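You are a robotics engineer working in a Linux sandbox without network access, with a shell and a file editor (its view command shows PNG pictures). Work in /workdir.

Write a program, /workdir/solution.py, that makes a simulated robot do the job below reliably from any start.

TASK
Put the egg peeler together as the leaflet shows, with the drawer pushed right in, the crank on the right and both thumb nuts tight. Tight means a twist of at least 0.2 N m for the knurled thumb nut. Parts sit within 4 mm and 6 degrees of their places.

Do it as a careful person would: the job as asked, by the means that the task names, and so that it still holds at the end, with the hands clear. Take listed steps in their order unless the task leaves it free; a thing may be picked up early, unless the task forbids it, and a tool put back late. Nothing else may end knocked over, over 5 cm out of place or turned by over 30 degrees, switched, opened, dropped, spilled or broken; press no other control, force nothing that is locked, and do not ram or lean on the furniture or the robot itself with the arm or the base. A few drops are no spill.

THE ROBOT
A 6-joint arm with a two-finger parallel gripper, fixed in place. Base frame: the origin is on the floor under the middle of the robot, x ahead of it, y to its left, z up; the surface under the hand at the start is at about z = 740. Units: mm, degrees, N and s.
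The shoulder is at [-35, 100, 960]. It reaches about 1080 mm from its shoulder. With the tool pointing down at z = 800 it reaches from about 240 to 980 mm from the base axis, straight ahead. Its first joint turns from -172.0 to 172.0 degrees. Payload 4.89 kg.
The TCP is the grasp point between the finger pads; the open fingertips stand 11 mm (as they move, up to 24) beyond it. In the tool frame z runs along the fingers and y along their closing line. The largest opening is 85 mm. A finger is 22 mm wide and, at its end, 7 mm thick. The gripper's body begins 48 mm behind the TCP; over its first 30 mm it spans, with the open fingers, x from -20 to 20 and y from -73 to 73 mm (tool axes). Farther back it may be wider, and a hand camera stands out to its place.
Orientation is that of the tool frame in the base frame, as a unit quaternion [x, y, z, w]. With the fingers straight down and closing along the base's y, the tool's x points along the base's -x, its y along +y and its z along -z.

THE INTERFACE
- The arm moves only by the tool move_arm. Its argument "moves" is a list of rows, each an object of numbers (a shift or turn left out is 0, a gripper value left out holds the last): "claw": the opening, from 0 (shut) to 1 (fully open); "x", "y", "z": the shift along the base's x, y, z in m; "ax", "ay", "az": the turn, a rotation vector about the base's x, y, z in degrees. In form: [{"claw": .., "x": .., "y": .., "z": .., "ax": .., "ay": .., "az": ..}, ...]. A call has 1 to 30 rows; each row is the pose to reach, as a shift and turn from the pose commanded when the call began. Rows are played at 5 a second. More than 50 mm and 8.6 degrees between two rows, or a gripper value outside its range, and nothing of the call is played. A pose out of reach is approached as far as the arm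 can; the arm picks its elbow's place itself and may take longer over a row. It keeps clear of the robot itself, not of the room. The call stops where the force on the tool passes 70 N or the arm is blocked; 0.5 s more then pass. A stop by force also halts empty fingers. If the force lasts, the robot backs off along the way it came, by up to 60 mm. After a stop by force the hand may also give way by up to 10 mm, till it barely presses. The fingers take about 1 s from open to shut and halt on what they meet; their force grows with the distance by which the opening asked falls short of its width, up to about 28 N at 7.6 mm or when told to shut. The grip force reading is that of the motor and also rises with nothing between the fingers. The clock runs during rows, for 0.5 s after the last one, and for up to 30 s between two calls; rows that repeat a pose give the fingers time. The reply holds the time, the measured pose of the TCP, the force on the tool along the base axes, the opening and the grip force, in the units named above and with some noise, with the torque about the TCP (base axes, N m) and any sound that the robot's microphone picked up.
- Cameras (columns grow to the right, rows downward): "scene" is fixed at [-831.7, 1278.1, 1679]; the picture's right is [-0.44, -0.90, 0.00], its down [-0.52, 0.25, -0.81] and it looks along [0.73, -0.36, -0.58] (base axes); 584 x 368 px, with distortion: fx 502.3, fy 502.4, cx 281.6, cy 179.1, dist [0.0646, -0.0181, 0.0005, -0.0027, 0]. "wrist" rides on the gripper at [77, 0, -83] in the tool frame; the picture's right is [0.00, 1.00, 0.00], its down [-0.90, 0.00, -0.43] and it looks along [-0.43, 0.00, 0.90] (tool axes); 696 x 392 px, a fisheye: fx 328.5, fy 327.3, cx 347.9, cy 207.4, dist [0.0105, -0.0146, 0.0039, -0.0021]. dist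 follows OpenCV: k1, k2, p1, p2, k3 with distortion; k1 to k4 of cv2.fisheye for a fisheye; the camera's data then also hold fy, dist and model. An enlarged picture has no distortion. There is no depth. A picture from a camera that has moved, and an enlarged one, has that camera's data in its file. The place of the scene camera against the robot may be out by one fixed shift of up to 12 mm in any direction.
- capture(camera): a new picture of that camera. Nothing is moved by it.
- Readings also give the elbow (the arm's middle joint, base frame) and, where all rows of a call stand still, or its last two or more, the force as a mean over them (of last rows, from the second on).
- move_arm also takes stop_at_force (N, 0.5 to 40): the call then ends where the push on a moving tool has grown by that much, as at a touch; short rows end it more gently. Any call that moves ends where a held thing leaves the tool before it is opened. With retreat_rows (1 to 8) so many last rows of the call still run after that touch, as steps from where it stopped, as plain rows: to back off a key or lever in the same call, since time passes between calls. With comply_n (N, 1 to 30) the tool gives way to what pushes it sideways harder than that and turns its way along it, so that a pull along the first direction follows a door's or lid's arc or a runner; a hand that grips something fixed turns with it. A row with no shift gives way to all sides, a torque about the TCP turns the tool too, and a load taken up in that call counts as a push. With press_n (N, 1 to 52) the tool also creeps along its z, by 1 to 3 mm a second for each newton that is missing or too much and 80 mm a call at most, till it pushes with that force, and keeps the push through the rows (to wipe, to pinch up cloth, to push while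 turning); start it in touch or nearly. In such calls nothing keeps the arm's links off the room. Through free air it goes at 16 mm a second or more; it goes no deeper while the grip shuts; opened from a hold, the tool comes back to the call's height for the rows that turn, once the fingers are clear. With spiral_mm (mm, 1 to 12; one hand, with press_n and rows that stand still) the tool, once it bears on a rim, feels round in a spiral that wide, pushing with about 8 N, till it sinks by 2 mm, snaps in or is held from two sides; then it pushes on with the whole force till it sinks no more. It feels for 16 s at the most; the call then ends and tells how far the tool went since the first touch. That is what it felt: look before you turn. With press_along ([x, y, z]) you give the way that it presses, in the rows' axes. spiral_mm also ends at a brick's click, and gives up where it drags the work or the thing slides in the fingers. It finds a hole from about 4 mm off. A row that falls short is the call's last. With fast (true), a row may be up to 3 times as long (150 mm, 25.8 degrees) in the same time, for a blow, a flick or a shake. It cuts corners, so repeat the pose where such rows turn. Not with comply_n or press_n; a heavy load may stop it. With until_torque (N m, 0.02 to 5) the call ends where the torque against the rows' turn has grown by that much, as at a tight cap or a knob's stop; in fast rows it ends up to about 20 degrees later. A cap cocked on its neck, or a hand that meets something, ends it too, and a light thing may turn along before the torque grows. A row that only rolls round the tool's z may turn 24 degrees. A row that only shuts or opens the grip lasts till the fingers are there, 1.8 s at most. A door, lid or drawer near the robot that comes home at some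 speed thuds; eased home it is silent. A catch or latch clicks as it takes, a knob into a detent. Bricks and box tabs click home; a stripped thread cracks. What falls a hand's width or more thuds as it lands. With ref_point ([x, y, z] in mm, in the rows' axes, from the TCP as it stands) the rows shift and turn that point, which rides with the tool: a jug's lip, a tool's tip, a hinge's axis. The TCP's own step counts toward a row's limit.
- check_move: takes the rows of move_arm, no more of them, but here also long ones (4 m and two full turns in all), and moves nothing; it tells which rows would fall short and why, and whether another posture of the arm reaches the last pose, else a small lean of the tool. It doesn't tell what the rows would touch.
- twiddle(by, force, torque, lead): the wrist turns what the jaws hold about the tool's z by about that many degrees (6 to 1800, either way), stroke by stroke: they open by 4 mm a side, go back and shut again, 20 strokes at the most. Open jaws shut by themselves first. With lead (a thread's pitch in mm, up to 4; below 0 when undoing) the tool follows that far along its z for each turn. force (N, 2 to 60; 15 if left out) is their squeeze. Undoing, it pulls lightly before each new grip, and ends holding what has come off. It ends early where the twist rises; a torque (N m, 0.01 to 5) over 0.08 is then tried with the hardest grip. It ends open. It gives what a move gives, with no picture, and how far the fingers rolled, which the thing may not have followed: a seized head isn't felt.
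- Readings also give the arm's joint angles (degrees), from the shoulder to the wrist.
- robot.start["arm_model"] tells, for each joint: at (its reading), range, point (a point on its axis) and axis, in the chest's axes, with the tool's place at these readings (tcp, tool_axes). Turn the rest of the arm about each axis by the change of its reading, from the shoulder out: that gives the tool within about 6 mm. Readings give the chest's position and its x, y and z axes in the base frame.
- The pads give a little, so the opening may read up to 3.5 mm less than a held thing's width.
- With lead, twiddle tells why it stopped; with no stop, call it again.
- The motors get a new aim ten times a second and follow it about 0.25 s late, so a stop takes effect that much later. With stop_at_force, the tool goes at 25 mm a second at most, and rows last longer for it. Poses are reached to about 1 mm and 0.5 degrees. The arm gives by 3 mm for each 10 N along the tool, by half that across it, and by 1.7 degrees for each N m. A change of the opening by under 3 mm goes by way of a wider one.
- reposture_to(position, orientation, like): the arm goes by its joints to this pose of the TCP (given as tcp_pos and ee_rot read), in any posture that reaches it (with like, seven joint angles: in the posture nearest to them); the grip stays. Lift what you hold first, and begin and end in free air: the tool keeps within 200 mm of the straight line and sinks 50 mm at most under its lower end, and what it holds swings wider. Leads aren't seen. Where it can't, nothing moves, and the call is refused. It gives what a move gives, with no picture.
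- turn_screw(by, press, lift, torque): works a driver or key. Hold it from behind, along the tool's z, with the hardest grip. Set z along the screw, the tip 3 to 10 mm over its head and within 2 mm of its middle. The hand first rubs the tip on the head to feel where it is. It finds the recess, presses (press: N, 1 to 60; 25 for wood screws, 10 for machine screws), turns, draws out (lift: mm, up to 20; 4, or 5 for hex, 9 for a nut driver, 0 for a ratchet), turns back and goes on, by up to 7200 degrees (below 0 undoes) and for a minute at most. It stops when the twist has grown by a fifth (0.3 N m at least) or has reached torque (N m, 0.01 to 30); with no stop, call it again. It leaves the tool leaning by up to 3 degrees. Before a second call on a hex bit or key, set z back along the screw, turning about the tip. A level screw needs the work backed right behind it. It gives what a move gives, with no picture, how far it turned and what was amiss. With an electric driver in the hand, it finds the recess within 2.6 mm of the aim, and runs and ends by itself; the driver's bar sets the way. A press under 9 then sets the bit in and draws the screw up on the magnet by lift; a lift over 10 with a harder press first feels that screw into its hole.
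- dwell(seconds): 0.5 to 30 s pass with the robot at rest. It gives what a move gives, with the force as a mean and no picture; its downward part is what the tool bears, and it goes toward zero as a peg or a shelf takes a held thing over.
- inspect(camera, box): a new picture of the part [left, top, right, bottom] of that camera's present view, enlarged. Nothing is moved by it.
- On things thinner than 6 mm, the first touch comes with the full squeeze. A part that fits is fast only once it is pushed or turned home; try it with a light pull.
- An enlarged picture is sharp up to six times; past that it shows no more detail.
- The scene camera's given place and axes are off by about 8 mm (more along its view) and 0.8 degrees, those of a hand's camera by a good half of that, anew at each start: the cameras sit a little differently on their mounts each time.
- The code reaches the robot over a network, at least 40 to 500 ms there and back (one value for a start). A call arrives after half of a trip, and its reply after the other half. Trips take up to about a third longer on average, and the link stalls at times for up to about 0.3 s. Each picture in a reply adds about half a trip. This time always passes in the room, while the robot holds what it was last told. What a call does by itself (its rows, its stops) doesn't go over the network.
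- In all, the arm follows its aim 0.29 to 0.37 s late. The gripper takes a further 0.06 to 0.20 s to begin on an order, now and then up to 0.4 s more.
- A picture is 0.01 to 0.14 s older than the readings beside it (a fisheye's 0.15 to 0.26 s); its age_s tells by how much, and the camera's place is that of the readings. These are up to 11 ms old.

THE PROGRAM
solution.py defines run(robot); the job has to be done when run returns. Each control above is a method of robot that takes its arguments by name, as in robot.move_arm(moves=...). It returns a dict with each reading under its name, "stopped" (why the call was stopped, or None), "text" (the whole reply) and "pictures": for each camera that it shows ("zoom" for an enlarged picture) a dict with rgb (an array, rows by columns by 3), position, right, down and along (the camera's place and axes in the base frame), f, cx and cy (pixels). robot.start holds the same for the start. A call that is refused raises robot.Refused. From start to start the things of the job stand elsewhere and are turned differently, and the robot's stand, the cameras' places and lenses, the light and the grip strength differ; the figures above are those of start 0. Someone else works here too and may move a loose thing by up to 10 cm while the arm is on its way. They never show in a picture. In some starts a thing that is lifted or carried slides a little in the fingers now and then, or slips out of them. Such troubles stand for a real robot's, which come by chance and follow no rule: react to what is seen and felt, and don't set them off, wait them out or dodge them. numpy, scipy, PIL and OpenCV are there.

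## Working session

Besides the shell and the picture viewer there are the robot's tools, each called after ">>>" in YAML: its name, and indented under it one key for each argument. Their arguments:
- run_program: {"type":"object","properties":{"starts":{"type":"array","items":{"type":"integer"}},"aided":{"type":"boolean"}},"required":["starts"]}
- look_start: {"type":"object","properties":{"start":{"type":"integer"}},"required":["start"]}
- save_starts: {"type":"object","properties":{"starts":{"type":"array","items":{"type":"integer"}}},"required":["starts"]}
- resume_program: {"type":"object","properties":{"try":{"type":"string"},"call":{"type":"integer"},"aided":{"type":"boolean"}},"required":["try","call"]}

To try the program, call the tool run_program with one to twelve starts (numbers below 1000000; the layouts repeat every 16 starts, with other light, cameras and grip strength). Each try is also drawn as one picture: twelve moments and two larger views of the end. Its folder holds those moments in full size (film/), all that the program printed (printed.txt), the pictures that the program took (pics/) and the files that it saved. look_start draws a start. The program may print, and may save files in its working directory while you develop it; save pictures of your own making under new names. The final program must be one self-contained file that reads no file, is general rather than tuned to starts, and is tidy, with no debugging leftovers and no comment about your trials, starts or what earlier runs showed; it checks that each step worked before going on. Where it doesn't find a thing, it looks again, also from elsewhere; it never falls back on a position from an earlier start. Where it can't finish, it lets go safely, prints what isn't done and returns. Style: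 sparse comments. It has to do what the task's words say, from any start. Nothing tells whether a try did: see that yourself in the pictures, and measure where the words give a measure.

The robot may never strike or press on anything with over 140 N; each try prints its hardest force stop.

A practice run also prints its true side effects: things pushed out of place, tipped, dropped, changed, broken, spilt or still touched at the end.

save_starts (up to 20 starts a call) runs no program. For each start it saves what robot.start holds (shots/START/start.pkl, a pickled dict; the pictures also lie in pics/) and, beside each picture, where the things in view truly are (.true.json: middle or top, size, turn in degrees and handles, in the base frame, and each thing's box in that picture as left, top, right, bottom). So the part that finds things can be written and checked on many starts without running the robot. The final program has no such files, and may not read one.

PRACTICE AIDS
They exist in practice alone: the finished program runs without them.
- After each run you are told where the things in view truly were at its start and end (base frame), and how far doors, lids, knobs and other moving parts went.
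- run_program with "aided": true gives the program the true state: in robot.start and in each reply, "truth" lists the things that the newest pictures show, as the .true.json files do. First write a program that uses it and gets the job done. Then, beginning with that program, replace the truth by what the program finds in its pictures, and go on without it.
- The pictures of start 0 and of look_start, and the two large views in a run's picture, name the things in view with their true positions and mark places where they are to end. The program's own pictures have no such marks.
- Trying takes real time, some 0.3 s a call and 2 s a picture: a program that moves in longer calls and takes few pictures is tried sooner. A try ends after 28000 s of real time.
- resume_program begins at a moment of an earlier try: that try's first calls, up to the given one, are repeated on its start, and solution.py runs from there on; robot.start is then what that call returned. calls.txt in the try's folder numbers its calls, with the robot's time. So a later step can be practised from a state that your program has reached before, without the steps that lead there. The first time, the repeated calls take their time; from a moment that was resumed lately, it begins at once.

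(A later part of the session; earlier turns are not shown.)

```bash
cd /workdir; cat src/e_arm.py src/f_bench.py
```

```text
# ---------------------------------------------------------------- the arm

MAX_GAP, SWING_RADIUS = 85.0, 740.0


class Arm:
    """Moves the tool along straight paths, and takes the hand camera's pictures."""

    def __init__(self, robot):
        self.robot, self.reading = robot, robot.start
        self.aim, self.landings = self.T, np.full(2, 4)
        self.mount = np.eye(4)
        self.lens = View(robot.start['pictures']['wrist'])
        self.lens_shift = self.lens.eye - (self.T @ CAMERA)[:3, 3]
        model = robot.start['arm_model']
        points, axis = np.array(model['point']), np.array(model['axis'][1])
        flat = points - np.outer(points @ axis, axis)
        self.shoulder = points[0] + robot.start['chest position']
        self.span = norm(flat[3] - flat[1]) + norm(flat[4] - flat[3])
        self.offset, self.wrist = (points[6] - points[0]) @ axis, norm(flat[6] - flat[4] - (flat[6] - flat[4])[2] * Z)
        self.length = (points[4] - model['tcp']) @ -np.array(model['tool_axes'][2])

    @property
    def T(self):
        T = pose(*self.reading['tcp_pos'])
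        T[:3, :3] = Rotation.from_quat(self.reading['ee_rot']).as_matrix()
        return T

    @property
    def gap(self):
        return self.reading['finger_gap']

    @property
    def force(self):
        return np.array(self.reading.get('mean force', self.reading['ft_force']))

    @property
    def relaxed(self):
        return norm(self.force) < 5 and norm(np.array(self.reading['ft_torque'])) < 0.4

    def posture(self, T):
        """The first and last joint's angles at T, and the reach that is left."""
        w = T[:3, 3] - self.length * T[:3, 2] - self.shoulder
        first = bearing(w) - np.degrees(np.arcsin(min(1.0, self.offset / norm(w[:2]))))
        side = direction(first + 90)
        link = unit(np.cross(side, T[:3, 2]))
        last = np.degrees(np.arctan2(np.cross(link, T[:3, 0]) @ T[:3, 2], link @ T[:3, 0]))
        return first, last, self.span - norm(w + self.wrist * link - self.offset * side)

    def reaches(self, T, spare=6.0, turn=170.0):
        _, last, left = self.posture(T)
        return left > spare and abs(last) < turn and norm(T[:2, 3] - self.shoulder[:2]) > 260

    def outward(self, point):
        return bearing(point[:2] - self.shoulder[:2])

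    def within_reach(self, T):
        """T drawn toward the base as far as it takes."""
        T = T.copy()
        while self.posture(T)[2] < 8 and norm(T[:2, 3] - self.shoulder[:2]) > 300:
            T[:3, 3] -= 5 * direction(self.outward(T[:3, 3]))
        return T

    def unwound(self, T):
        first, last, _ = self.posture(T)
        angles = tool_angles(T)
        angles[0] = first - last + wrap(angles[0] - first + last)
        return np.r_[T[:3, 3], angles]

    def call(self, name, **arguments):
        try:
            self.reading = getattr(self.robot, name)(**arguments)
        except self.robot.Refused as error:
            raise Trouble(f'{name} was refused: {error}')
        return self.reading

    def lose_aim(self):
        self.aim, self.landings = self.T, np.ones(2, int)

    def play(self, poses, gap=None, **options):
        """One call; returns why it stopped, or None."""
        rows = []
        for T in poses:
            turn = Rotation.from_matrix(T[:3, :3] @ self.aim[:3, :3].T).as_rotvec(degrees=True)
            values = map(float, [*(T[:3, 3] - self.aim[:3, 3]) / 1000, *turn])
            rows.append(dict(zip(('x', 'y', 'z', 'ax', 'ay', 'az'), values)))
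            if gap is not None:
                rows[-1]['claw'] = float(np.clip(gap / MAX_GAP, 0, 1))
        start = self.aim
        stopped = self.call('move_arm', moves=rows, **options)['stopped']
        self.aim = poses[-1].copy()
        if stopped:
            way = unit(self.aim[:3, 3] - start[:3, 3])
            self.aim[:3, 3] += way * ((self.T - self.aim)[:3, 3] @ way)
        miss = untwist(inv(self.aim) @ self.T).reshape(2, 3)
        astray = (norm(miss) > [3, 1.5]).any()
        if 'press_n' in options or (astray and (stopped or self.relaxed)):
            self.lose_aim()
        elif not stopped and self.relaxed:
            # The motors land about their aim, so the mean landing tells where that aim is.
            moved = np.max([norm(untwist(inv(start) @ T).reshape(2, 3)) for T in poses], 0) > [10, 3]
            self.landings = np.minimum(self.landings + moved, 10)
            self.aim = self.aim @ twist((miss * (moved / self.landings)[:, None]).ravel())
        return stopped

    def move(self, *targets, gap=None, step=45.0, turn=8.0, rest=1, free=False, **options):
        """Straight through the targets. Only in free air may the wrist take the long way round."""
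        poses, a = [], self.unwound(self.aim)
        for target in targets:
            b = self.unwound(target)
            if not free and (abs(b[3] - a[3]) > 180 or self.posture(target)[2] < 0):
                raise Trouble('a pose is out of reach')
            n = int(max(1, np.ceil(norm(b[:3] - a[:3]) / step), np.ceil(np.abs(b[3:] - a[3:]).sum() / turn)))
            poses += [tool(v[:3], *v[3:]) for v in np.linspace(a, b, n + 1)[1:]]
            a = b
        poses += poses[-1:] * rest
        while poses:
            turned = [norm(untwist(inv(self.aim) @ T)[3:]) for T in poses[:30]]
            n = next((i for i, angle in enumerate(turned) if angle > 165), len(turned))
            stopped = self.play(poses[:n], gap, **options)
            if stopped:
                return stopped
            poses = poses[n:]
        return None

    def go(self, *targets, **options):
        stopped = self.move(*targets, **options)
        if stopped:
            raise Trouble(f'the arm was stopped: {stopped}')

    def grip(self, gap):
        self.play([self.aim] * 3, gap)
        return self.gap

    def drawn_in(self, T, radius):
        T = self.within_reach(T)
        T[:3, 3] -= max(0.0, norm(T[:2, 3] - self.shoulder[:2]) - radius) * direction(self.outward(T[:3, 3]))
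        return T

    def travel(self, target, height, **options):
        """Up to the height, across, and down to the target; wide turns are made nearer to the base."""
        def column(T):
            rise = max(0.0, height - T[2, 3])
            top = self.within_reach(raised(T, rise))
            while rise > 0 and self.posture(raised(T, rise))[2] < 8:
                rise -= 5
            return [raised(T, max(rise, 0)), top, self.drawn_in(top, SWING_RADIUS) if wide else top]
        change = self.unwound(target) - self.unwound(self.aim)
        wide = abs(change[3]) > 25 or norm(change[:2]) > 200
        way = [self.aim, *column(self.aim), *column(target)[::-1], target]
        self.go(*[b for a, b in zip(way, way[1:]) if np.abs(a - b).max() > 1e-3] or [target], free=True, **options)

    def square_up(self, T, tolerance):
        """Swings the wrist to and fro until it lands on T's heading."""
        self.go(T)
        for attempt in range(10):
            if abs(untwist(self.T @ inv(T))[5]) < tolerance:
                break
            self.go(T @ pose(yaw=(3.5 + 0.3 * attempt) * (-1) ** attempt), T)

    def settle(self, point, target, tolerance):
        """Brings a point that rides with the tool over the target, by hops until it lands near enough."""
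        for attempt in range(10):
            T = self.aim.copy()
            T[:3, 3] = target - self.T[:3, :3] @ point
            self.go(raised(T, 3), T, step=15)
            if norm((apply(self.T, point) - target)[:2]) < tolerance * (1 + attempt / 12):
                break

    def look(self, points=None, whole=False):
        """The whole picture, or enlarged: the part of it that holds the points, or its whole middle."""
        if points is None and not whole:
            picture = self.robot.capture(camera='wrist')['pictures']['wrist']
        else:
            self.lens.T = self.T @ CAMERA @ self.mount
            size = np.array(self.lens.rgb.shape[1::-1])
            uv = np.array([(0, 0), size]) if whole else self.lens.project(points)
            low, high = (uv.min(0) - 12).clip([120, 0], size - [180, 60]), (uv.max(0) + 12).clip(60, size - [120, 0])
            box = [int(v) for v in (*low, *np.maximum(high, low + 60))]
            picture = self.robot.inspect(camera='wrist', box=box)['pictures']['zoom']
        view = View({**picture, 'position': picture['position'] - self.lens_shift}, None, self.gap, self.mount)
        view.hand = view.given @ inv(CAMERA)
        return view

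    def viewpoint(self, target, distance, yaw, pitch, floor):
        """A pose above the floor level from which the camera sees the target, leaning outward if reach asks for it."""
        axis = np.cross(direction(self.outward(target)), Z)
        for extra, angle in itertools.product(range(0, 400, 20), range(0, 50, 5)):
            T = twist(np.r_[0, 0, 0, axis * angle]) @ tool((0, 0, 0), yaw, pitch)
            T[:3, 3] = target - apply(T @ CAMERA, (distance + extra) * np.array([0, -0.17, 0.98]))
            if self.reaches(T) and T[2, 3] >= floor:
                return T
        return None


# ---------------------------------------------------------------- what lies where

TABLE, WOOD_TOP = 740.0, 23.0


class Part:
    def __init__(self, shape, T):
        self.shape, self.T = shape, T

    def __iter__(self):
        return iter((self.shape, self.T))


def disc(radius):
    return norm(np.stack(np.indices((2 * radius + 1,) * 2), -1) - radius) <= radius + 0.3


def frame_box(F):
    return apply(F, list(itertools.product((-WALL_OUT, WALL_OUT), (-HALF_DEPTH, HALF_DEPTH), (0, WALL_TOP))))


class Bench:
    """The frame, the parts in it and about it, and maps of the rest of the table."""

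    def __init__(self, arm):
        self.arm, self.F, self.loose, self.fitted = arm, None, [], []
        self.missing = [kind.shape for kind in KINDS.values() for _ in range(kind.count)]
        scene = View(arm.robot.start['pictures']['scene'])
        self.middle = arm.outward(scene.on_level(scene.centre, TABLE))
        self.tours, self.calibrated = 0, False

    @property
    def table(self):
        return TABLE if self.F is None else self.F[2, 3]

    @property
    def top(self):
        """The level of the highest thing that the hand passes over."""
        return max(apply(T, shape.points)[:, 2].max() for shape, T in self.built())

    def built(self):
        return [(FRAME, self.F), *((shape, self.F @ T) for shape, T in self.fitted)]

    def things(self, but=None):
        return [*self.built(), *(part for part in self.loose if part is not but)]

    def polar(self, radius, angle, z):
        return self.arm.shoulder * [1, 1, 0] + radius * direction(self.middle + angle) + z * Z

    def tour(self):
        """Whole pictures from three arcs over the table; each tour takes them from other places."""
        arm, views = self.arm, []
        aside, inward = (0, 11, -11, 22, -22)[self.tours % 5], 50 * (self.tours % 2)
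        self.tours += 1
        for radius, pitch, fan in ((520, -3, (-28, 0, 28)), (690, 0, (22, 0, -22)), (865, 8, (-30, -10, 10, 30))):
            for angle in np.add(fan, aside):
                T = arm.within_reach(tool(self.polar(radius - inward, angle, TABLE + 310), self.middle + angle, pitch))
                if views:
                    arm.go(T, rest=2)
                else:
                    arm.travel(T, TABLE + 310, gap=6, rest=2)
                views.append(arm.look())
        return views

    def frame_views(self, F, sides):
        arm, views, centre = self.arm, [], apply(F, 90 * Z)
        floor = max(TABLE + 230, self.top + 60 if self.fitted else 0)
        for turn, pitch, distance in sides:
            T = arm.viewpoint(centre, distance, arm.outward(centre) + turn, pitch, floor)
            if T is not None:
                arm.travel(T, floor + 20, gap=MAX_GAP, rest=2)
                views.append(arm.look(footprint(FRAME, F)))
        return views

    def find_frame(self, wide):
        """Finds the frame and, by it, how the camera sits on the hand."""
        centre = self.polar(720, 0, TABLE)
        rough = Survey(wide, TABLE, centre).frame(Grid([centre], 620, 3))
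        if rough is None:
            return []
        views = self.frame_views(rough, ((-140, -30, 280), (-75, 0, 250), (0, -25, 340), (0, 15, 240), (75, 0, 250)))
        fit = calibrate(rough, views[2::-1] + views[3:], wide)
        note('calibrate', fit)  #dev
        if fit.support > 0.5:
            self.F, self.arm.mount, self.calibrated = fit.T, fit.mount, True
        return views

    def follow_frame(self, guess):
        """Measures the frame anew near the guess; returns whether it is there."""
        views = self.frame_views(guess, ((-75, 0, 230), (0, -10, 260), (75, 0, 230)))
        T = scan(FRAME, guess, views, (30, 30, 0, 0, 0, 12), (2, 2, 1, 1, 1, 1.5))
        others = [(shape, T @ seat) for shape, seat in self.fitted]
        fit = refine(FRAME, T, views, (5, 5, 0, 0, 0, 3), others)
        note('follow', fit, untwist(inv(guess) @ fit.T))  #dev
        if fit.support > 0.45:
            self.F = fit.T
        return fit.support > 0.45

    def survey(self, needed):
        """Finds the frame and the loose parts, and looks again from elsewhere while a needed one is missing."""
        wide, placed = [], False
        for _ in range(3):
            wide += self.tour()
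            if not placed:
                placed = self.calibrated and self.follow_frame(self.F)
            if not placed:
                self.calibrated = False
                self.find_frame(wide)
                placed = self.calibrated
            if placed:
                self.read(wide)
                if all(len(self.of(shape)) >= self.missing.count(shape) for shape in needed):
                    return
        if not placed:
            raise Trouble('the frame is not to be seen')

    def of(self, shape):
        return [part for part in self.loose if part.shape is shape]

    def read(self, views):
        centre = self.polar(720, 0, self.table)
        grid = self.grid = Grid([centre], 620, 3)
        survey = Survey(views, self.table, centre)
        bare, wood = survey.bare(grid), survey.share(grid.level(self.table + 12), WOOD) > 0.5
        survey.mask(frame_box(self.F))
        radius = norm(grid.xy - self.arm.shoulder[:2])
        allowed = (radius > 330) & (radius < 1200) & ~grid.hull(footprint(FRAME, self.F, 3))
        self.loose = [Part(*found) for found in survey.parts(self.missing, grid, allowed, self.built())]
        note('loose', [(p.shape.name, untwist(p.T)[[0, 1, 2, 5]].round(1).tolist()) for p in self.loose])  #dev
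        self.map_table(bare, wood, np.array([view.eye for view in views]))

    def map_table(self, bare, wood, eyes):
        """Tells the open table from wooden rests and from unknown things, which count as tall."""
        grid, base = self.grid, self.arm.shoulder * [1, 1, 0]
        corners = [footprint(*thing) for thing in self.things()]
        wood = ndimage.binary_opening(wood, disc(1))
        labels, _ = ndimage.label(wood)
        near = labels[grid.distance(grid.hull(np.vstack(corners))) < 60]
        self.wood = ndimage.binary_fill_holes(wood & np.isin(labels, near))
        known = self.wood.copy()
        for points in corners:
            eye = eyes[norm(eyes - points.mean(0)).argmin()]
            shadow = eye + (points - eye) * (eye[2] - self.table) / (eye[2] - points[:, 2:])
            known |= grid.hull(np.vstack([points, shadow]))
        labels, _ = ndimage.label(ndimage.binary_opening(bare | (grid.distance(known) < 18), disc(4)))
        labels, _ = ndimage.label(labels != labels[grid.index(self.F[:3, 3])])
        centres = np.array([T[:3, 3] for _, T in self.things()])
        beyond = grid.hull(np.vstack([*corners, base + 1.8 * (centres - base)]))
        unknown = (labels > 0) & (np.bincount(labels.ravel())[labels] * grid.cell ** 2 > 4000) & beyond
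        self.unknown = (grid.distance(grid.distance(unknown) > 150) > 150) & beyond & ~known
        self.open = beyond & ~self.unknown & ~self.wood
        heights = np.minimum(60 + 2.0 * grid.distance(~self.unknown), 270)
        self.tall = np.dstack([grid.xy, self.table + heights, 0 * heights])[::3, ::3][self.unknown[::3, ::3]]

    def obstacles(self, but=None, wood=True):
        """Points with radii that outline all things."""
        points = [np.c_[apply(T, shape.points), shape.radii] for shape, T in self.things(but)]
        if wood:
            points.append(np.insert(self.grid.level(self.table + WOOD_TOP)[self.wood][::3], 3, 0, axis=1))
        return np.vstack([*points, self.tall])

    def free_places(self, part, frames):
        """Poses on the open table for the part, with costs, away from the frame at any of these poses."""
        grid, rest = self.grid, KINDS[part.shape].on_table
        swept = np.any([grid.hull(footprint(FRAME, F)) for F in frames], 0)
        taken = swept | ~self.open | grid.hull(apply(frames[-1], rectangle((-170, 170), (-250, 65))))
        room = grid.distance(np.any([taken, *(grid.hull(footprint(*thing)) for thing in self.things(part))], 0))
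        elbow = grid.distance(grid.hull(footprint(FRAME, frames[-1])) | grid.hull(footprint(FRAME, self.F)) | self.unknown)
        cells = grid.level(self.table)[::4, ::4].reshape(-1, 3)
        radius = norm(cells[:, :2] - self.arm.shoulder[:2])
        cells = cells[(radius > 400) & (radius < 890)]
        low, high = np.sort(footprint(part.shape, rest), axis=0)[[0, -1]]
        patch = rectangle(*(np.linspace(a, b, 2 + int((b - a) / 15)) for a, b in zip(low[:2], high[:2])))
        places = []
        for yaw in range(0, KINDS[part.shape].period or 1, 15):
            for turn in {0, 180 * (part.shape is DRAWER)}:
                T = pose(yaw=yaw + turn)
                margin = room[grid.index(cells[:, None] + apply(T, patch))].min(1)
                pinch = cells + apply(T, (0, -70 * (part.shape is DRAWER), 0))
                cost = (0.04 * (35 - margin).clip(0) + 0.03 * (100 - elbow[grid.index(pinch)]).clip(0)
                        + norm(cells - part.T[:3, 3]) / 600 + 0.01 * (norm(pinch[:, :2] - self.arm.shoulder[:2]) - 840).clip(0))
                places += [(pose(*cells[i]) @ T @ rest, cost[i]) for i in np.argsort(cost)[:4] if margin[i] > 10]
        return sorted(places, key=lambda place: place[1])[:20]
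```

```bash
cd /workdir; cat src/g_grips.py src/h_plan.py src/i_hand.py
```

```text
# ---------------------------------------------------------------- choosing a grip

PICK_PLAY, RELEASE_PLAY = 12.0, 8.0


def hand_boxes(gap):
    """Half of the hand as boxes that run back from a front face: x range, y range, front."""
    tip, half = tip_length(gap), gap / 2
    return np.array([(-11, 11, half, half + 7, tip), (-11, 11, half, half + 14, tip - 8),
                     (-18, 18, half, half + 30, tip - 36), (-20, 20, 0, 58 + 0.18 * gap, -48),
                     (-55, 38, 0, 32, -70), (-28, 28, 0, 38, -70), (0, 100, 0, 25, -65), (-70, 70, 0, 70, -185)])


def clearance(T, gap, points, table):
    """The least distance of the hand at T from the points and from the table."""
    x0, x1, y0, y1, front = hand_boxes(gap).T
    points = points[norm(points[:, :2] - T[:2, 3] + 80 * T[:2, 2]) < 170]
    lowest = T[2, 3] + np.minimum(T[2, 0] * x0, T[2, 0] * x1) - abs(T[2, 1]) * y1 + T[2, 2] * front
    x, y, z = ((points[:, :3] - T[:3, 3]) @ T[:3, :3]).T[..., None].astype(np.float32)
    gaps = np.array([np.maximum(x0 - x, x - x1), np.maximum(y0 - abs(y), abs(y) - y1), z - front])
    distance = np.sqrt((gaps.clip(0) ** 2).sum(0)) + gaps.max(0).clip(None, 0) - points[:, 3:]
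    return min(distance.min(initial=np.inf), lowest.min() - table + 1)


class Grip:
    """A pinch, in the part's axes; the fingertips reach depth beyond its point."""

    def __init__(self, point, yaw, width, depth, pitch=0.0, roll=0.0, cost=0.0):
        self.width, self.pitch, self.cost = width, pitch, cost
        self.pinch = tool(point, yaw, pitch, roll)
        self.ahead = tip_length(width) - depth
        self.T = self.pinch @ pose(z=-self.ahead)


def upright_grips(point, yaws, width, depth, pitches, slack=0.0):
    """Grips whose lowest corner is level with that of the unpitched one, give or take the slack."""
    return [Grip(point, yaw, width, depth - max(0.0, 11 * np.sin(np.radians(abs(pitch))) - slack), pitch)
            for yaw in yaws for size in pitches for pitch in {size, -size}]


def round_grips(xs, yaws):
    return [Grip((x, 0, 0), yaw, 29.6, depth, pitch, cost=0.1 * (8 - depth) + 0.02 * abs(x - xs[0]))
            for x in xs for yaw in yaws for depth in (8, 4) for pitch in range(-24, 25, 8)]


def rolled(grip, roll):
    grip.pinch, grip.T = pose(roll=roll) @ grip.pinch, pose(roll=roll) @ grip.T
    return grip


FLIPS = [pose(), pose(yaw=180)]
ALL_ROUND = [pose(yaw=yaw) for yaw in range(0, 360, 15)]
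SYMMETRIES = {DRAWER: [pose()], SPIRAL: [pose()], BAR: FLIPS, GUARD: FLIPS, PIPE: FLIPS, NUT: ALL_ROUND,
              FUNNEL: ALL_ROUND, ROLLER: [flip @ pose(roll=roll) for flip in FLIPS for roll in range(-36, 37, 6)]}
GRIPS = {
    DRAWER: upright_grips((0, -70.75, 21), (0, 180), 24.5, 12, (0, 10, 20), 2),
    ROLLER: round_grips((0,), (0,)),
    SPIRAL: [rolled(grip, roll) for roll in range(-35, 36, 7) for grip in round_grips((25,), (0, 180))],
    BAR: upright_grips((0, 0, 8), (0,), 18, 5, (0, 8, 16, 24)),
    NUT: upright_grips((0, 0, 9.5), (0,), 24.6, 5.5, (0, 10, 20, 30), 2),
    GUARD: upright_grips((0, 0, 66), (0,), 3.6, 10, (0, 10, 20), 5),
    PIPE: upright_grips((0, 0, 82), (90,), 19.2, 7.5, (0, 8, 16, 24), 5),
    FUNNEL: upright_grips((0, 0, 54), (0,), 52.6, 10, (0, 8, 16, 24), 5)}


class Transfer:
    """The best way to take a part to one of several poses, each given with its cost."""

    def __init__(self, bench, part, targets, lift, grips=None):
        self.bench, self.part, self.cost = bench, part, np.inf
        on_rest = part.shape is ROLLER and part.T[2, 3] > bench.table + 18
        here, there = bench.obstacles(part, not on_rest), bench.obstacles(part)
        sources = [(part.T @ symmetry, 0.0) for symmetry in SYMMETRIES[part.shape]]
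        for grip in sorted(grips or GRIPS[part.shape], key=lambda grip: grip.cost + 0.03 * abs(grip.pitch)):
            limit = self.cost - grip.cost
            first, source = self.best(sources, grip, PICK_PLAY, here, 40, limit)
            second, target = self.best(targets, grip, RELEASE_PLAY, there, lift, limit - first)
            if first + second < limit:
                self.cost, self.grip, self.source, self.target = grip.cost + first + second, grip, source, target

    def best(self, options, grip, play, points, lift, limit):
        arm, best = self.bench.arm, (np.inf, None)
        for P, cost in options:
            T = P @ grip.T
            cost += 0.03 * lean(T)
            if cost < min(limit, best[0]) and all(arm.reaches(t, 8, 166) for t in (T, raised(T, lift), T @ pose(z=-65))):
                room = clearance(T, grip.width + play, points, self.bench.table)
                cost += 0.3 * max(0.0, 4 - room) ** 2 + 0.02 * max(0.0, 15 - room) + abs(arm.posture(T)[1]) / 1000
                best = min(best, (cost, P), key=lambda option: option[0])
        return best


class Held:
    """A part in the fingers. As a shape it has the axes of the pinch, so that a fit turns it about the pads."""

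    def __init__(self, part, grip):
        self.part, self.grip = part, grip
        self.local = inv(grip.pinch)
        self.points = apply(self.local, part.shape.points)
        self.pinch = pose(z=grip.ahead)

    @property
    def T(self):
        """The part in the tool's axes."""
        return self.pinch @ self.local

    def outline(self, eye):
        points, tangents, hues = self.part.shape.outline(apply(self.grip.pinch, eye))
        return apply(self.local, points), tangents @ self.local[:3, :3].T, hues


# ---------------------------------------------------------------- planning room for the drawer

MOVING_COST = {DRAWER: 2.0, NUT: 1.5, BAR: 1.3, ROLLER: 2.0, SPIRAL: 3.0, FUNNEL: 6.0}


class FramePlan:
    """Where to walk the frame to, so that its front is free and within reach, and which parts to put aside for it.

    The frame is too heavy to lift. It turns in steps about pivots near its middle, so each step may also shift it.
    """
    CELL, HALF, TURN, TURNS = 5.0, 36, 7.5, 48

    def __init__(self, bench):
        self.bench, self.parts = bench, [part for part in bench.loose if part.shape in MOVING_COST]
        self.grid = grid = Grid([bench.F[:3, 3]], self.CELL * (self.HALF + 64), self.CELL)
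        at = bench.grid.index(grid.xy)
        standing = [footprint(*part) for part in bench.loose if part.shape not in MOVING_COST]
        tall = np.any([bench.unknown[at], *map(grid.hull, standing)], 0)
        masks = [tall | ~bench.open[at], tall, *(grid.hull(footprint(*part)) for part in self.parts)]
        self.spectra = fft.rfft2(np.array(masks, np.float32))
        self.inner = slice(64, 64 + 2 * self.HALF + 1)
        self.centres = grid.xy[self.inner, self.inner]
        self.bits = 1 << np.arange(len(self.parts))
        self.weights = ((np.arange(1 << len(self.parts))[:, None] & self.bits) > 0) @ [MOVING_COST[p.shape] for p in self.parts]
        _, _, cost, mask = (a[self.HALF, self.HALF] for a in self.layer(0, 3))
        self.cost, self.path = cost + self.weights[mask], []
        if self.cost > 1:
            mask = self.search(mask)
        self.aside = [part for part, bit in zip(self.parts, self.bits) if mask & bit]

    def overlap(self, yaw, *rectangles):
        """For each place of the frame, the area that each mask has within these rectangles of the frame's."""
        middle = pose(*self.centres[self.HALF, self.HALF], 0, yaw)
        stamp = np.any([self.grid.hull(apply(middle, rectangle(*r))) for r in rectangles], 0).astype(np.float32)
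        areas = fft.irfft2(self.spectra * fft.rfft2(fft.ifftshift(stamp)).conj())
        return np.rint(areas[:, self.inner, self.inner]) * self.CELL ** 2

    def layer(self, turn, margin):
        """For one heading: the cost of passing and the parts in the way, and the same for staying there."""
        yaw = heading(self.bench.F) + turn * self.TURN
        x, y = WALL_OUT + margin, HALF_DEPTH + margin
        body = self.overlap(yaw, ((-x, x), (-y, y)))
        about = self.overlap(yaw, ((-x - 35, x + 35), (-y - 35, y + 35)))
        way = self.overlap(yaw, ((-100 - margin, 100 + margin), (-196 - margin, 0)), ((-22 - margin, 22 + margin), (-232 - margin, 0)))
        air = self.overlap(yaw, ((-105, 105), (-270, 0)), ((0, 170 + margin), (-15, 95)))

        def radius(x, y):
            return norm(self.centres + apply(pose(yaw=yaw), (x, y, 0))[:2] - self.bench.arm.shoulder[:2])
        passing = body[0] / 100 + about[0] / 1e5 + 0.05 * (radius(0, 0) - 880).clip(0)
        beyond = np.max([radius(0, 0) - 850, radius(0, -215) - 910, radius(-POST_X, -POST_Y) - 890,
                         radius(POST_X, -POST_Y) - 890, 420 - radius(0, -270)], 0) + margin
        staying = way[0] / 10 + (air[1] + about[1]) / 1000 + 2 * beyond.clip(0) + 0.01 * (beyond + 40).clip(0)
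        blocking = way[2:] > 0
        for i, part in enumerate(self.parts):
            blocking[i] = blocking[i] & (part.shape is not DRAWER) | (air[2 + i] > 0) & (part.shape is FUNNEL)
            pinch = apply(part.T, (0, -70 * (part.shape is DRAWER), 0))[:2]
            local = (pinch - self.centres) @ pose(yaw=yaw)[:2, :2]
            room = norm((np.abs(local) - [WALL_OUT, HALF_DEPTH]).clip(0))
            staying += ~blocking[i] * (0.008 * (80 - room).clip(0))
            blocking[i] |= room < 36 + margin
        return passing, np.tensordot(self.bits, body[2:] > 0, 1), staying, np.tensordot(self.bits, blocking, 1)

    def shifts(self, turn):
        """The cells by which a step may shift the frame: more across its panels than along them."""
        cells = np.array(list(itertools.product(range(-2, 3), repeat=2)))
        local = cells * self.CELL @ pose(yaw=heading(self.bench.F) + turn * self.TURN)[:2, :2]
        return cells[norm(local / [5.5, 12.0]) <= 1]

    def search(self, best_mask):
        """Sweeps through the headings once for each grip, carrying along which parts each way disturbs."""
        passing, touched, staying, blocking = map(np.array, zip(*(self.layer(turn, 9) for turn in range(self.TURNS))))
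        cost, mask = np.full(passing.shape, np.inf), np.zeros(passing.shape, int)
        cost[0, self.HALF, self.HALF] = 0
        sweeps = []
        for _ in range(4):
            results = [self.sweep(cost + 1, mask.copy(), sense, passing, touched) for sense in (1, -1)]
            totals = [c + self.weights[m] for c, m, _ in results]
            which = (totals[1] < totals[0]).astype(int)
            cost, mask = (np.choose(which, [result[k] for result in results]) for k in (0, 1))
            sweeps.append((which, [result[2] for result in results]))
            total = cost + staying + self.weights[mask | blocking]
            end = np.unravel_index(total.argmin(), total.shape)
            if total[end] < self.cost:
                self.cost, self.path = total[end], self.trace(end, sweeps)
                best_mask = mask[end] | blocking[end]
        return best_mask

    def sweep(self, cost, mask, sense, passing, touched):
        came = np.full(cost.shape + (2,), 99, np.int8)
        for k in range(self.TURNS + self.TURNS // 2):
            a, b = k * sense % self.TURNS, (k + 1) * sense % self.TURNS
            padded, marks = np.pad(cost[a], 2, constant_values=np.inf), np.pad(mask[a], 2)
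            for shift in self.shifts((k + 0.5) * sense):
                window = tuple(slice(2 - d, 2 - d + len(cost[a])) for d in shift)
                c, m = padded[window] + passing[b] + 0.03 + 0.004 * shift @ shift, marks[window] | touched[b]
                better = c + self.weights[m] < cost[b] + self.weights[mask[b]]
                cost[b][better], mask[b][better], came[b][better] = c[better], m[better], shift
        return cost, mask, came

    def trace(self, state, sweeps):
        """The way to a state, as (sense, pose) after each step."""
        path = []
        for which, came in sweeps[::-1]:
            sense, came = 1 - 2 * which[state], came[which[state]]
            while came[state][0] != 99:
                turn, *cell = state
                path.append((sense, pose(*self.centres[tuple(cell)], self.bench.table, heading(self.bench.F) + turn * self.TURN)))
                state = ((turn - sense) % self.TURNS, *(cell - came[state]))
        return path[::-1]


# ---------------------------------------------------------------- picking, carrying and seating

PLAY_IN_HAND = {SPIRAL: (2, 2, 2, 4, 2, 3), PIPE: (0.5, 0.2, 0.5, 0.4, 1, 2), DRAWER: (1, 0.3, 0.5, 1, 1, 0.3),
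                FUNNEL: (0.7, 0.2, 0.5, 0.3, 1, 0), NUT: (0.7, 0.1, 0.3, 0, 1, 0), ROLLER: (1.5, 0.1, 0.7, 0, 1, 0.1)}


class Hand:
    def __init__(self, bench):
        self.bench, self.arm, self.held = bench, bench.arm, None

    def cruise(self):
        """The tool's level at which what it holds passes over everything."""
        hang = 24.0
        if self.held:
            hang = self.arm.T[2, 3] - footprint(self.held.part.shape, self.arm.T @ self.held.T)[:, 2].min()
        return self.bench.top + 22 + max(hang, 24.0)

    def spot(self, part, T):
        """Measures the part in a close picture; returns its pose, or None if it is not there."""
        shape, kind = part.shape, KINDS[part.shape]
        view, others, turns = self.arm.look(footprint(shape, T, 15)), self.bench.things(part), bool(kind.period)
        guess = scan(shape, T, [view], (8, 8, 0, 0, 0, 4 * turns), (1, 1, 1, 1, 1, 0.5), others)
        fit = refine(shape, guess, [view], (3, 3, 0, 3 * (shape is SPIRAL), 0, 2 * turns), others)
        note('spot', shape.name, fit, untwist(inv(T) @ fit.T), view=view, draw=[(shape, fit.T)])  #dev
        return fit.T if fit.support > 0.35 else None

    def pick(self, transfer):
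        arm, part, grip = self.arm, transfer.part, transfer.grip
        hover = arm.within_reach(transfer.source @ grip.T @ pose(z=-100))
        arm.travel(hover, self.cruise(), gap=grip.width + PICK_PLAY, rest=2)
        symmetry = inv(part.T) @ transfer.source
        T = self.spot(part, part.T)
        if T is None:
            raise Trouble(f'the {part.shape.name} is not where it was')
        part.T = T
        goal = T @ symmetry @ grip.T
        arm.go(goal @ pose(z=-65), rest=0)
        stopped = arm.move(goal, step=5, stop_at_force=5)
        note('descend', stopped, untwist(inv(goal) @ arm.T), arm.force)  #dev
        if stopped:
            if (inv(goal) @ arm.T)[2, 3] < -3:
                arm.go(goal @ pose(z=-80))
                raise Trouble(f'the fingers met something above the {part.shape.name}')
            arm.go(arm.aim @ pose(z=-1.5))
        gap = arm.grip(0)
        note('grip', gap, grip.width, arm.reading['finger_force'], arm.force)  #dev
        if not -4.5 < gap - grip.width < 3:
            self.let_go(grip.width + PICK_PLAY)
            raise Trouble(f'the fingers missed the {part.shape.name}')
        self.held = Held(part, grip)
        self.held.pinch = twist(untwist(inv(arm.T) @ goal) * [1, 0, 1, 0, 1, 0]) @ self.held.pinch
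        self.bench.loose.remove(part)
        if arm.move(raised(arm.aim, 30), step=5, stop_at_force=14, rest=3):
            raise Trouble(f'the {part.shape.name} did not come up')
        note('lifted', arm.gap, arm.force, arm.reading['ft_torque'])  #dev

    def let_go(self, gap):
        self.arm.grip(gap)
        self.held = None
        self.arm.go(self.arm.within_reach(self.arm.aim @ pose(z=-70)), step=20)

    def measure_held(self, view):
        """Updates how the part lies in the fingers, where it may have slid."""
        held = self.held
        play = PLAY_IN_HAND.get(held.part.shape, (1, 0.1, 0.4, 0.2, 1, 0.1))
        start = view.hand @ held.pinch
        fit = refine(held, start, [view], play)
        slid = scan(held, start, [view], (10, 0, 12, 0, 14, 0), (1, 1, 1, 1, 1, 1))
        other = refine(held, slid, [view], np.maximum(play, [1, 0, 1, 0, 1, 0]))
        note('held', held.part.shape.name, fit, untwist(inv(start) @ fit.T), other, untwist(inv(start) @ other.T), view=view, draw=[(held, fit.T)])  #dev
        if other.support > fit.support + 0.1:
            fit = other
        if fit.support > 0.3:
            held.pinch = inv(view.hand) @ fit.T

    def present(self, seat, height):
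        """Carries the part over its seat and measures both it and the frame."""
        arm, bench, held = self.arm, self.bench, self.held
        hover = bench.F @ pose(-0.4 * seat[0, 3], 0, height) @ seat @ inv(held.T)
        arm.travel(arm.within_reach(hover), self.cruise(), rest=2)
        view = arm.look() if held.part.shape is DRAWER else arm.look(whole=True)
        self.measure_held(view)
        others = [*bench.built()[1:], (held.part.shape, view.hand @ held.T)]
        fit = refine(FRAME, bench.F, [view], (2, 2, 0, 0, 0, 0.5), others)
        note('frame', fit, untwist(inv(bench.F) @ fit.T), view=view, draw=[(FRAME, fit.T)], others=others)  #dev
        if fit.support < 0.35:
            raise Trouble('the frame has moved')
        if norm(untwist(inv(bench.F) @ fit.T)[[0, 1, 5]] * [1, 1, 2]) > 1.0:
            bench.F = fit.T

    def lower(self, seat, entry, tip, tolerance):
        """Lowers the part into its seat; it first meets the frame at its tip, entry mm above the seat."""
        arm, held = self.arm, self.held
        P = self.bench.F @ seat
        goal = P @ inv(held.T)
        arm.square_up(raised(goal, max(entry, self.bench.top - apply(P, tip)[2]) + 8), tolerance)
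        point = apply(held.T, tip)

        def left():
            return (apply(arm.T, point) - apply(P, tip))[2]

        def sink(level, **options):
            return arm.move(raised(arm.aim, level - left()), **options)
        for attempt in range(3):
            arm.settle(point, apply(P, tip) + (entry + 3) * Z, 0.35)
            note('settled', untwist(inv(P) @ arm.T @ held.T), left())  #dev
            stopped = sink(max(entry - 6, -1), step=1, stop_at_force=3, rest=0) or sink(-1.5, step=3, stop_at_force=5)
            note('sunk', stopped and stopped[:20], left(), untwist(inv(P) @ arm.T @ held.T), arm.force, arm.reading['ft_torque'])  #dev
            if left() < 1.5:
                return
            arm.play([arm.aim] * 2, press_n=6, spiral_mm=2.5, press_along=[0, 0, -1])
            note('spiral', arm.reading['stopped'], left(), untwist(inv(P) @ arm.T @ held.T), arm.force, arm.reading['ft_torque'])  #dev
            if left() < 1.5:
                return
            if left() < entry - 4:
                sink(-1.5, step=3, stop_at_force=6)
                note('sunk', left(), arm.force)  #dev
                if left() < 1.5:
                    return
            sink(entry + 6, step=5)
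            arm.square_up(raised(goal, max(entry, self.bench.top - apply(P, tip)[2]) + 8), tolerance)
        raise Trouble(f'the {held.part.shape.name} does not go in')

    def confirm(self, shape, seat):
        """Checks in a picture that the part sits in the frame, and books it there."""
        arm, bench = self.arm, self.bench
        P = bench.F @ seat
        view = arm.look(footprint(shape, P, 10))
        fit = refine(shape, P, [view], (2, 2, 2, 1, 1, 1), bench.built())
        note('confirm', shape.name, fit, untwist(inv(P) @ fit.T), view=view, draw=[(shape, fit.T)], others=bench.built())  #dev
        bench.fitted.append((shape, seat))
        bench.missing.remove(shape)
```

```bash
cd /workdir; cat src/j_job.py x/devlog.py x/spin.py dev.py ed.py t7.py t8.py
```

```text
# ---------------------------------------------------------------- the leaflet's steps

BAR_TOP = WALL_TOP + 16
DRAWER_HOME = pose(0, 0.2, FLOOR)


class Job:
    def __init__(self, robot):
        self.arm = Arm(robot)
        self.bench = Bench(self.arm)
        self.hand = Hand(self.bench)

    def take(self, shape, seats, lift, grips=None):
        """Picks up the handiest part of that shape; seats are (pose in the frame, cost). Returns the seat."""
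        bench = self.bench
        if not bench.of(shape):
            raise Trouble(f'no {shape.name} is to be seen')
        targets = [(bench.F @ seat, cost) for seat, cost in seats]
        transfer = min((Transfer(bench, part, targets, lift, grips) for part in bench.of(shape)), key=lambda t: t.cost)
        if transfer.cost == np.inf:
            raise Trouble(f'the {shape.name} is out of reach')
        note('take', shape.name, transfer.cost, tool_angles(transfer.source @ transfer.grip.T), tool_angles(transfer.target @ transfer.grip.T), transfer.grip.pinch[:3, 3])  #dev
        self.hand.pick(transfer)
        return inv(bench.F) @ transfer.target

    def put(self, shape, seat, entry, tip=(0, 0, 0), tolerance=0.15, final=None):
        hand = self.hand
        hand.present(seat, entry + 70)
        hand.lower(seat, entry, tip, tolerance)
        hand.let_go(hand.held.grip.width + RELEASE_PLAY)
        self.arm.go(self.arm.within_reach(raised(self.arm.aim, 40)), rest=2)
        hand.confirm(shape, seat if final is None else final)

    def drawer(self):
        arm, bench, hand = self.arm, self.bench, self.hand
        seat = self.take(DRAWER, [(pose(0, -130, FLOOR + 3), 0)], 60)
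        hand.present(seat, 110)
        held = hand.held

        def at(y, z):
            return bench.F @ pose(0, y, FLOOR + z) @ inv(held.T)
        arm.go(at(-134, 110), at(-134, 60), rest=0)
        arm.go(at(-134, 3.3), step=5, stop_at_force=5)
        points = bench.obstacles(bench.F[:3, 3])
        y = next(y for y in range(-40, -130, -2) if clearance(at(y, 0), held.grip.width + RELEASE_PLAY, points, 0) > 4)
        stopped = arm.move(at(y, 3.3), step=4, stop_at_force=5)
        note('drawer in', y, stopped, untwist(inv(bench.F) @ arm.T @ held.T), arm.force)  #dev
        arm.move(at(y, -1), step=1, stop_at_force=2)
        note('drawer down', untwist(inv(bench.F) @ arm.T @ held.T), arm.force)  #dev
        arm.grip(held.grip.width + RELEASE_PLAY)
        hand.held = None
        arm.go(raised(arm.aim, 30), step=10, stop_at_force=6)
        arm.go(bench.F @ pose(0, -25) @ inv(bench.F) @ raised(arm.aim, 20))

        def pusher(y, z=0):
            return bench.F @ tool((0, y - 83 - 11, 17 + FLOOR + z), 90, 8) @ pose(z=-tip_length(0))
        arm.travel(pusher(y - 10, 60), hand.cruise(), gap=0)
        arm.go(pusher(y - 10), step=5, stop_at_force=5)
        stopped = arm.move(pusher(-5), step=4, stop_at_force=6, rest=0) or arm.move(pusher(4), step=0.8, stop_at_force=5)
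        note('drawer pushed', stopped, untwist(inv(pusher(0)) @ arm.T), arm.force, arm.reading['text'][-200:])  #dev
        arm.go(pusher(-15), arm.within_reach(pusher(-30, 110)), step=15, gap=0, rest=2)
        hand.confirm(DRAWER, DRAWER_HOME)

    def roller(self, y):
        home = pose(0, y, ROLLER_SLOT + 3.8)
        seats = [(raised(home, dz) @ flip, 0.05 * dz) for dz in (0, 14, 17, 20, 23) for flip in FLIPS]
        seat = self.take(ROLLER, seats, 70)
        self.put(ROLLER, seat, WALL_TOP + 3.8 - seat[2, 3], final=home)

    def spiral(self):
        seats = [(pose(0, SPIRAL_Y, SPIRAL_SLOT + 3.5, roll=roll), 0) for roll in range(-30, 211, 10)]
        self.put(SPIRAL, self.take(SPIRAL, seats, 50), WALL_TOP - SPIRAL_SLOT)

    def bar(self, x):
        seat = self.take(BAR, [(pose(x, 0, WALL_TOP, yaw), 0) for yaw in (90, -90)], 50)
        self.put(BAR, seat, STUD_TOP - WALL_TOP, apply(inv(seat), (x, -POST_Y, WALL_TOP)), 0.2)

    def nut(self, x):
        arm, hand = self.arm, self.hand
        seat = self.take(NUT, [(pose(x, -POST_Y, STUD_TOP) @ turn, 0) for turn in ALL_ROUND], 30, GRIPS[NUT][:1])
        hand.present(seat, 60)
        P, held = self.bench.F @ seat, hand.held
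        arm.go(raised(P @ inv(held.T), 10))
        arm.settle(held.T[:3, 3], P[:3, 3] + 3 * Z, 0.35)
        arm.move(raised(arm.aim, -20), step=1, stop_at_force=3)
        note('nut down', untwist(inv(P) @ arm.T @ held.T), arm.force)  #dev
        for _ in range(4):
            arm.call('twiddle', by=1440, torque=0.3, lead=1.0, force=20)
            note('twiddle', untwist(inv(P) @ arm.T @ held.T), arm.reading['text'])  #dev
            arm.lose_aim()
            if arm.reading['stopped']:
                break
        hand.let_go(40)
        arm.go(arm.within_reach(raised(arm.aim, 20)), rest=2)
        hand.confirm(NUT, pose(x, -POST_Y, BAR_TOP))

    def guard(self):
        seat = self.take(GUARD, [(pose(0, GUARD_Y, GUARD_SEAT) @ flip, 0) for flip in FLIPS], 80)
        self.put(GUARD, seat, WALL_TOP - GUARD_SEAT)

    def pipe(self):
        seat = self.take(PIPE, [(pose(z=WALL_TOP) @ flip, 0) for flip in FLIPS], 50)
        self.put(PIPE, seat, BAR_TOP - WALL_TOP, tolerance=0.1)

    def funnel(self):
        seat = self.take(FUNNEL, [(pose(z=WALL_TOP + 71) @ turn, 0) for turn in ALL_ROUND], 35)
        self.put(FUNNEL, seat, 18, tolerance=1.0)


def run(robot):
    job = Job(robot)
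    job.bench.survey(set(job.bench.missing))
    for step, *arguments in ((job.drawer,), (job.roller, -ROLLER_Y), (job.roller, ROLLER_Y), (job.spiral,),
                             (job.bar, -POST_X), (job.bar, POST_X), (job.nut, -POST_X), (job.nut, POST_X),
                             (job.guard,), (job.pipe,), (job.funnel,)):
        step(*arguments)


# ---- development log
import pickle, time, traceback
np.set_printoptions(precision=2, suppress=True, linewidth=200)
_log, _state = [], dict(calls=0, t=0, truth={})
_file = open('log.txt', 'w')


def _fmt(a):
    if isinstance(a, Fit):
        return f'<{a.support:.2f} n{a.count}>'
    if isinstance(a, float):
        return f'{a:.2f}'
    return str(a).replace('\n', ' | ')


def note(*a, view=None, draw=(), others=()):
    tag = ''
    if view is not None:
        k = len(_log)
        tag = f' #{k}'
        def plain(items):
            return [(s.part.shape.name, T @ s.local) if isinstance(s, Held) else (s.name, T) for s, T in items]
        _log.append(dict(name=a[0], jpg=cv2.imencode('.jpg', view.rgb, [1, 96])[1], draw=plain(draw), others=plain(others),
                         view={n: v for n, v in vars(view).items() if n not in ('rgb', 'tones')}, truth=dict(_state['truth'])))
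    _file.write(f"{_state['calls']:4d} {_state['t']:6.1f} " + ' '.join(map(_fmt, a)) + tag + '\n')
    _file.flush()


class _Spy:
    def __init__(s, robot):
        s.robot, s.Refused, s.start = robot, robot.Refused, robot.start

    def __getattr__(s, n):
        def f(**k):
            r = getattr(s.robot, n)(**k)
            _state['calls'] += 1
            _state['t'] = r.get('t', _state['t'])
            if 'truth' in r and n in ('capture', 'inspect'):
                _state['truth'] = {(t['name'], i): t for i, t in enumerate(r['truth'])}
            for key in r:
                if 'sound' in key or 'heard' in key:
                    note('SOUND', r[key])
            if r.get('stopped') and 'as much as was asked' not in r['stopped']:
                note('STOPPED', r['stopped'])
            return r
        return f


_run = run


def run(robot):
    try:
        _run(_Spy(robot))
    except Exception:
        note('CRASH', traceback.format_exc())
        print(traceback.format_exc()[-300:])
    pickle.dump(_log, open('log.pkl', 'wb'))

def run(robot):
    arm = Arm(robot)
    def truth():
        r = robot.capture(camera='scene')
        f = [t for t in r['truth'] if 'frame' in t['name']][0]
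        return pose(*f['centre'][:2], 740, f['yaw'])
    F = truth()
    for side, sense, pivot, angle in ((-1, 1, (0, 0), 30), (1, -1, (0, 0), 30), (-1, 1, (100, 0), 20), (-1, -1, (100, 0), 20),
                                      (-1, -1, (0, 100), 20), (-1, 1, (0, 100), 20), (1, 1, (-70, -70), 20), (1, -1, (-70, -70), 20)):
        grip = lambda phi: tool((0, side * 63, 90), side * 90 - sense * phi)
        if not arm.reaches(F @ grip(30)):
            print('no reach'); continue
        arm.travel(raised(F @ grip(30), 70), 960, gap=85)
        print(arm.move(F @ grip(30), stop_at_force=6), end=' ')
        about = lambda a: pose(*pivot) @ pose(yaw=sense * a) @ pose(*-np.array(pivot))
        way = [F @ grip(17)] + [F @ about(a) @ grip(17) for a in np.linspace(0, angle, 9)[1:]]
        s = arm.move(*way, step=8, turn=2.5)
        lag = untwist(inv(arm.aim) @ arm.T)
        print(s, 'force', arm.force.round(1), arm.reading['ft_torque'], 'gap', arm.gap, 'lag', lag.round(1), end=' ')
        G = F @ about(angle)
        arm.go(G @ grip(30), turn=4)
        arm.go(raised(arm.aim, 90))
        F = truth()
        print('miss', untwist(inv(G) @ F)[[0, 1, 5]].round(1))
import glob,pickle,sys,json,time
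src=''.join(open(f).read() for f in sorted(glob.glob('/workdir/src/[a-z]_*.py')))
exec(compile(src,'/workdir/src_all.py','exec'),globals())
open('/workdir/src_all.py','w').write(src)
from lg import load,mont
def xview(l,mount=np.eye(4)):
    r=l[2]; H=np.eye(4); H[:3,:3]=Rotation.from_quat(r['ee_rot']).as_matrix(); H[:3,3]=r['tcp_pos']
    return View(l[1],H,r['finger_gap'],mount)
def draw(view,items,others=(),scale=1,im=None):
    im=cv2.resize(view.rgb,None,fx=scale,fy=scale,interpolation=cv2.INTER_CUBIC) if im is None else im
    for shape,T in items:
        p=Probes(shape,T,view,2,others)
        if not p.count: continue
        off,good=p.offsets(np.maximum(.4*p.scale,.7))
        for uv,o,g,s in zip(p.uv,off,good,p.scale):
            c=(0,255,0) if g>.4 and abs(o)<max(.6*s,1) else (255,0,0)
            cv2.circle(im,tuple(int(round(x*16)) for x in (uv+.5)*scale-.5),16,c,-1,cv2.LINE_AA,4)
    return im
np.set_printoptions(precision=2,suppress=True,linewidth=170)
def note(*a,**k): pass
SH={s.name:s for s in (FRAME,*KINDS)}
def lview(e):
    v=View.__new__(View); v.__dict__.update(e['view']); v.rgb=cv2.imdecode(e['jpg'],1); v.tones=np.log(cv2.GaussianBlur(v.rgb.astype(np.float32),(0,0),0.9)+25); return v
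def items(l): return [(SH[n],T) for n,T in l]
def show(run,ks,out='v/a.png',cols=3,scale=1,marks=True):
    L=load(glob.glob('runs/'+run)[-1])
    mont([draw(lview(L[k]),items(L[k]['draw']) if marks else [],items(L[k]['others'])) for k in ks],out,cols,scale)
KEY={'shell drawer':'drawer','rubber roller':'rubber roller','feed spiral':'spiral','bearing bar':'bar','thumb nut':'nut','splash guard':'guard','spray pipe':'pipe','water funnel':'water funnel','frame':'frame'}
def truth_of(e,i=0):
    n,T=e['draw'][i]
    c=[t for t in e['truth'].values() if KEY[n] in t['name']]
    return min(c,key=lambda t:norm(t['centre']-T[:3,3])) if c else None
MID={'shell drawer':(0,-11,17),'rubber roller':(0,0,0),'feed spiral':(25,-19.5,0),'bearing bar':(0,0,8),'thumb nut':(0,0,7.5),'splash guard':(0,0,37.5),'spray pipe':(0,0,44.5),'water funnel':(0,0,33),'frame':(0,0,77.5)}
def sub(f,*pairs):
    f='/workdir/src/'+f
    s=open(f).read()
    for a,b in zip(pairs[::2],pairs[1::2]):
        assert s.count(a)==1,(f,a,s.count(a))
        s=s.replace(a,b)
    open(f,'w').write(s)
def between(f,a,b,new):
    f='/workdir/src/'+f
    s=open(f).read()
    assert s.count(a)==1,(f,a,s.count(a))
    i=s.index(a); j=len(s) if b is None else s.index(b,i+1)
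    open(f,'w').write(s[:i]+new+s[j:])
from dev import *
class R: pass
def bench_of(s):
    d=pickle.load(open(f'v/sv{s}.pkl','rb')); r=R(); r.start=pickle.load(open(f'shots/{s%16}/start.pkl','rb'))
    arm=Arm(r); b=Bench(arm); b.F=d['F']; b.loose=[Part(SH[n],T) for n,T in d['parts']]; b.grid=Grid([d['mid']],620,3)
    log,_=load(f"runs/010_start{s}"); b.map_table(d["bare"],d["wood"]>.5,np.array([l[1]["position"] for l in log if l[0]=="survey"])); b.truth=d['truth']; return b
def picture(b):
    G=b.grid; im=np.zeros((*G.size,3),np.uint8); im[b.open]=150; im[b.wood]=(200,120,40); im[b.unknown]=(90,0,90)
    b.P=lambda p:cv2.convexHull(np.rint((p[:,:2]-G.low)/3).astype(np.int32)[:,::-1].copy())
    for sh,T in b.loose: cv2.polylines(im,[b.P(footprint(sh,T))],True,(0,255,0))
    cv2.polylines(im,[b.P(footprint(FRAME,b.F))],True,(0,200,255))
    for t in b.truth:
        if 'leaf' in t['name']: cv2.polylines(im,[b.P(apply(pose(*t['centre'],t['yaw']),rectangle((-210,210),(-96,96))))],True,(255,0,0))
    return im
SS=[32,33,34,35,36,37,40,42,43,45,46,47]
if __name__=='__main__':
    mont([picture(bench_of(s))[::-1,::-1] for s in SS],'v/a.png',4)
    b=bench_of(37)
    for shape,seats in ((DRAWER,[pose(0,-130,11)]),(ROLLER,[pose(0,16.5,85)@f for f in FLIPS]),(SPIRAL,[pose(0,39,112,roll=r) for r in range(-30,211,10)]),(NUT,[pose(112,-55,155)@t for t in ALL_ROUND]),(FUNNEL,[pose(0,0,196)@t for t in ALL_ROUND]),(PIPE,[pose(0,0,125)@t for t in FLIPS]),(GUARD,[pose(0,-40,93)@t for t in FLIPS])):
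        t0=time.time(); t=Transfer(b,b.of(shape)[0],[(b.F@s,0) for s in seats],50)
        print(shape.name,round(t.cost,2),tool_angles(t.source@t.grip.T),tool_angles(t.target@t.grip.T),t.grip.pinch[:3,3],round(time.time()-t0,1))
from t7 import *
import multiprocessing as mp
def one(s):
    b=bench_of(s); t0=time.time(); p=FramePlan(b); im=picture(b)
    segs=[(k,len(list(g))) for k,g in itertools.groupby(s for s,_ in p.path)]
    for _,F in p.path: cv2.polylines(im,[b.P(footprint(FRAME,F))],True,(60,60,200))
    frames=[b.F]+[F for _,F in p.path]; F=frames[-1]
    cv2.polylines(im,[b.P(footprint(FRAME,F))],True,(255,255,255),2); cv2.polylines(im,[b.P(apply(F,rectangle((-100,100),(-196,-65))))],True,(255,255,0))
    o=f'{s} {s%16} cost {p.cost:.1f} {segs} {time.time()-t0:.1f}s'
    for part in p.aside:
        cv2.polylines(im,[b.P(footprint(*part))],True,(255,0,0),2)
        pl=b.free_places(part,frames)
        t=Transfer(b,part,pl,40) if pl else None
        o+=f' | {part.shape.name} {len(pl)} {t and round(t.cost,1)}'
        if t and t.cost<1e9: part.T=t.target; cv2.polylines(im,[b.P(footprint(*part))],True,(255,0,255),2)
    return o,im[::-1,::-1]
if __name__=='__main__':
    with mp.Pool(2) as P: r=P.map(one,SS)
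    for o,_ in r: print(o)
    mont([i for _,i in r],'v/a.png',4)
```

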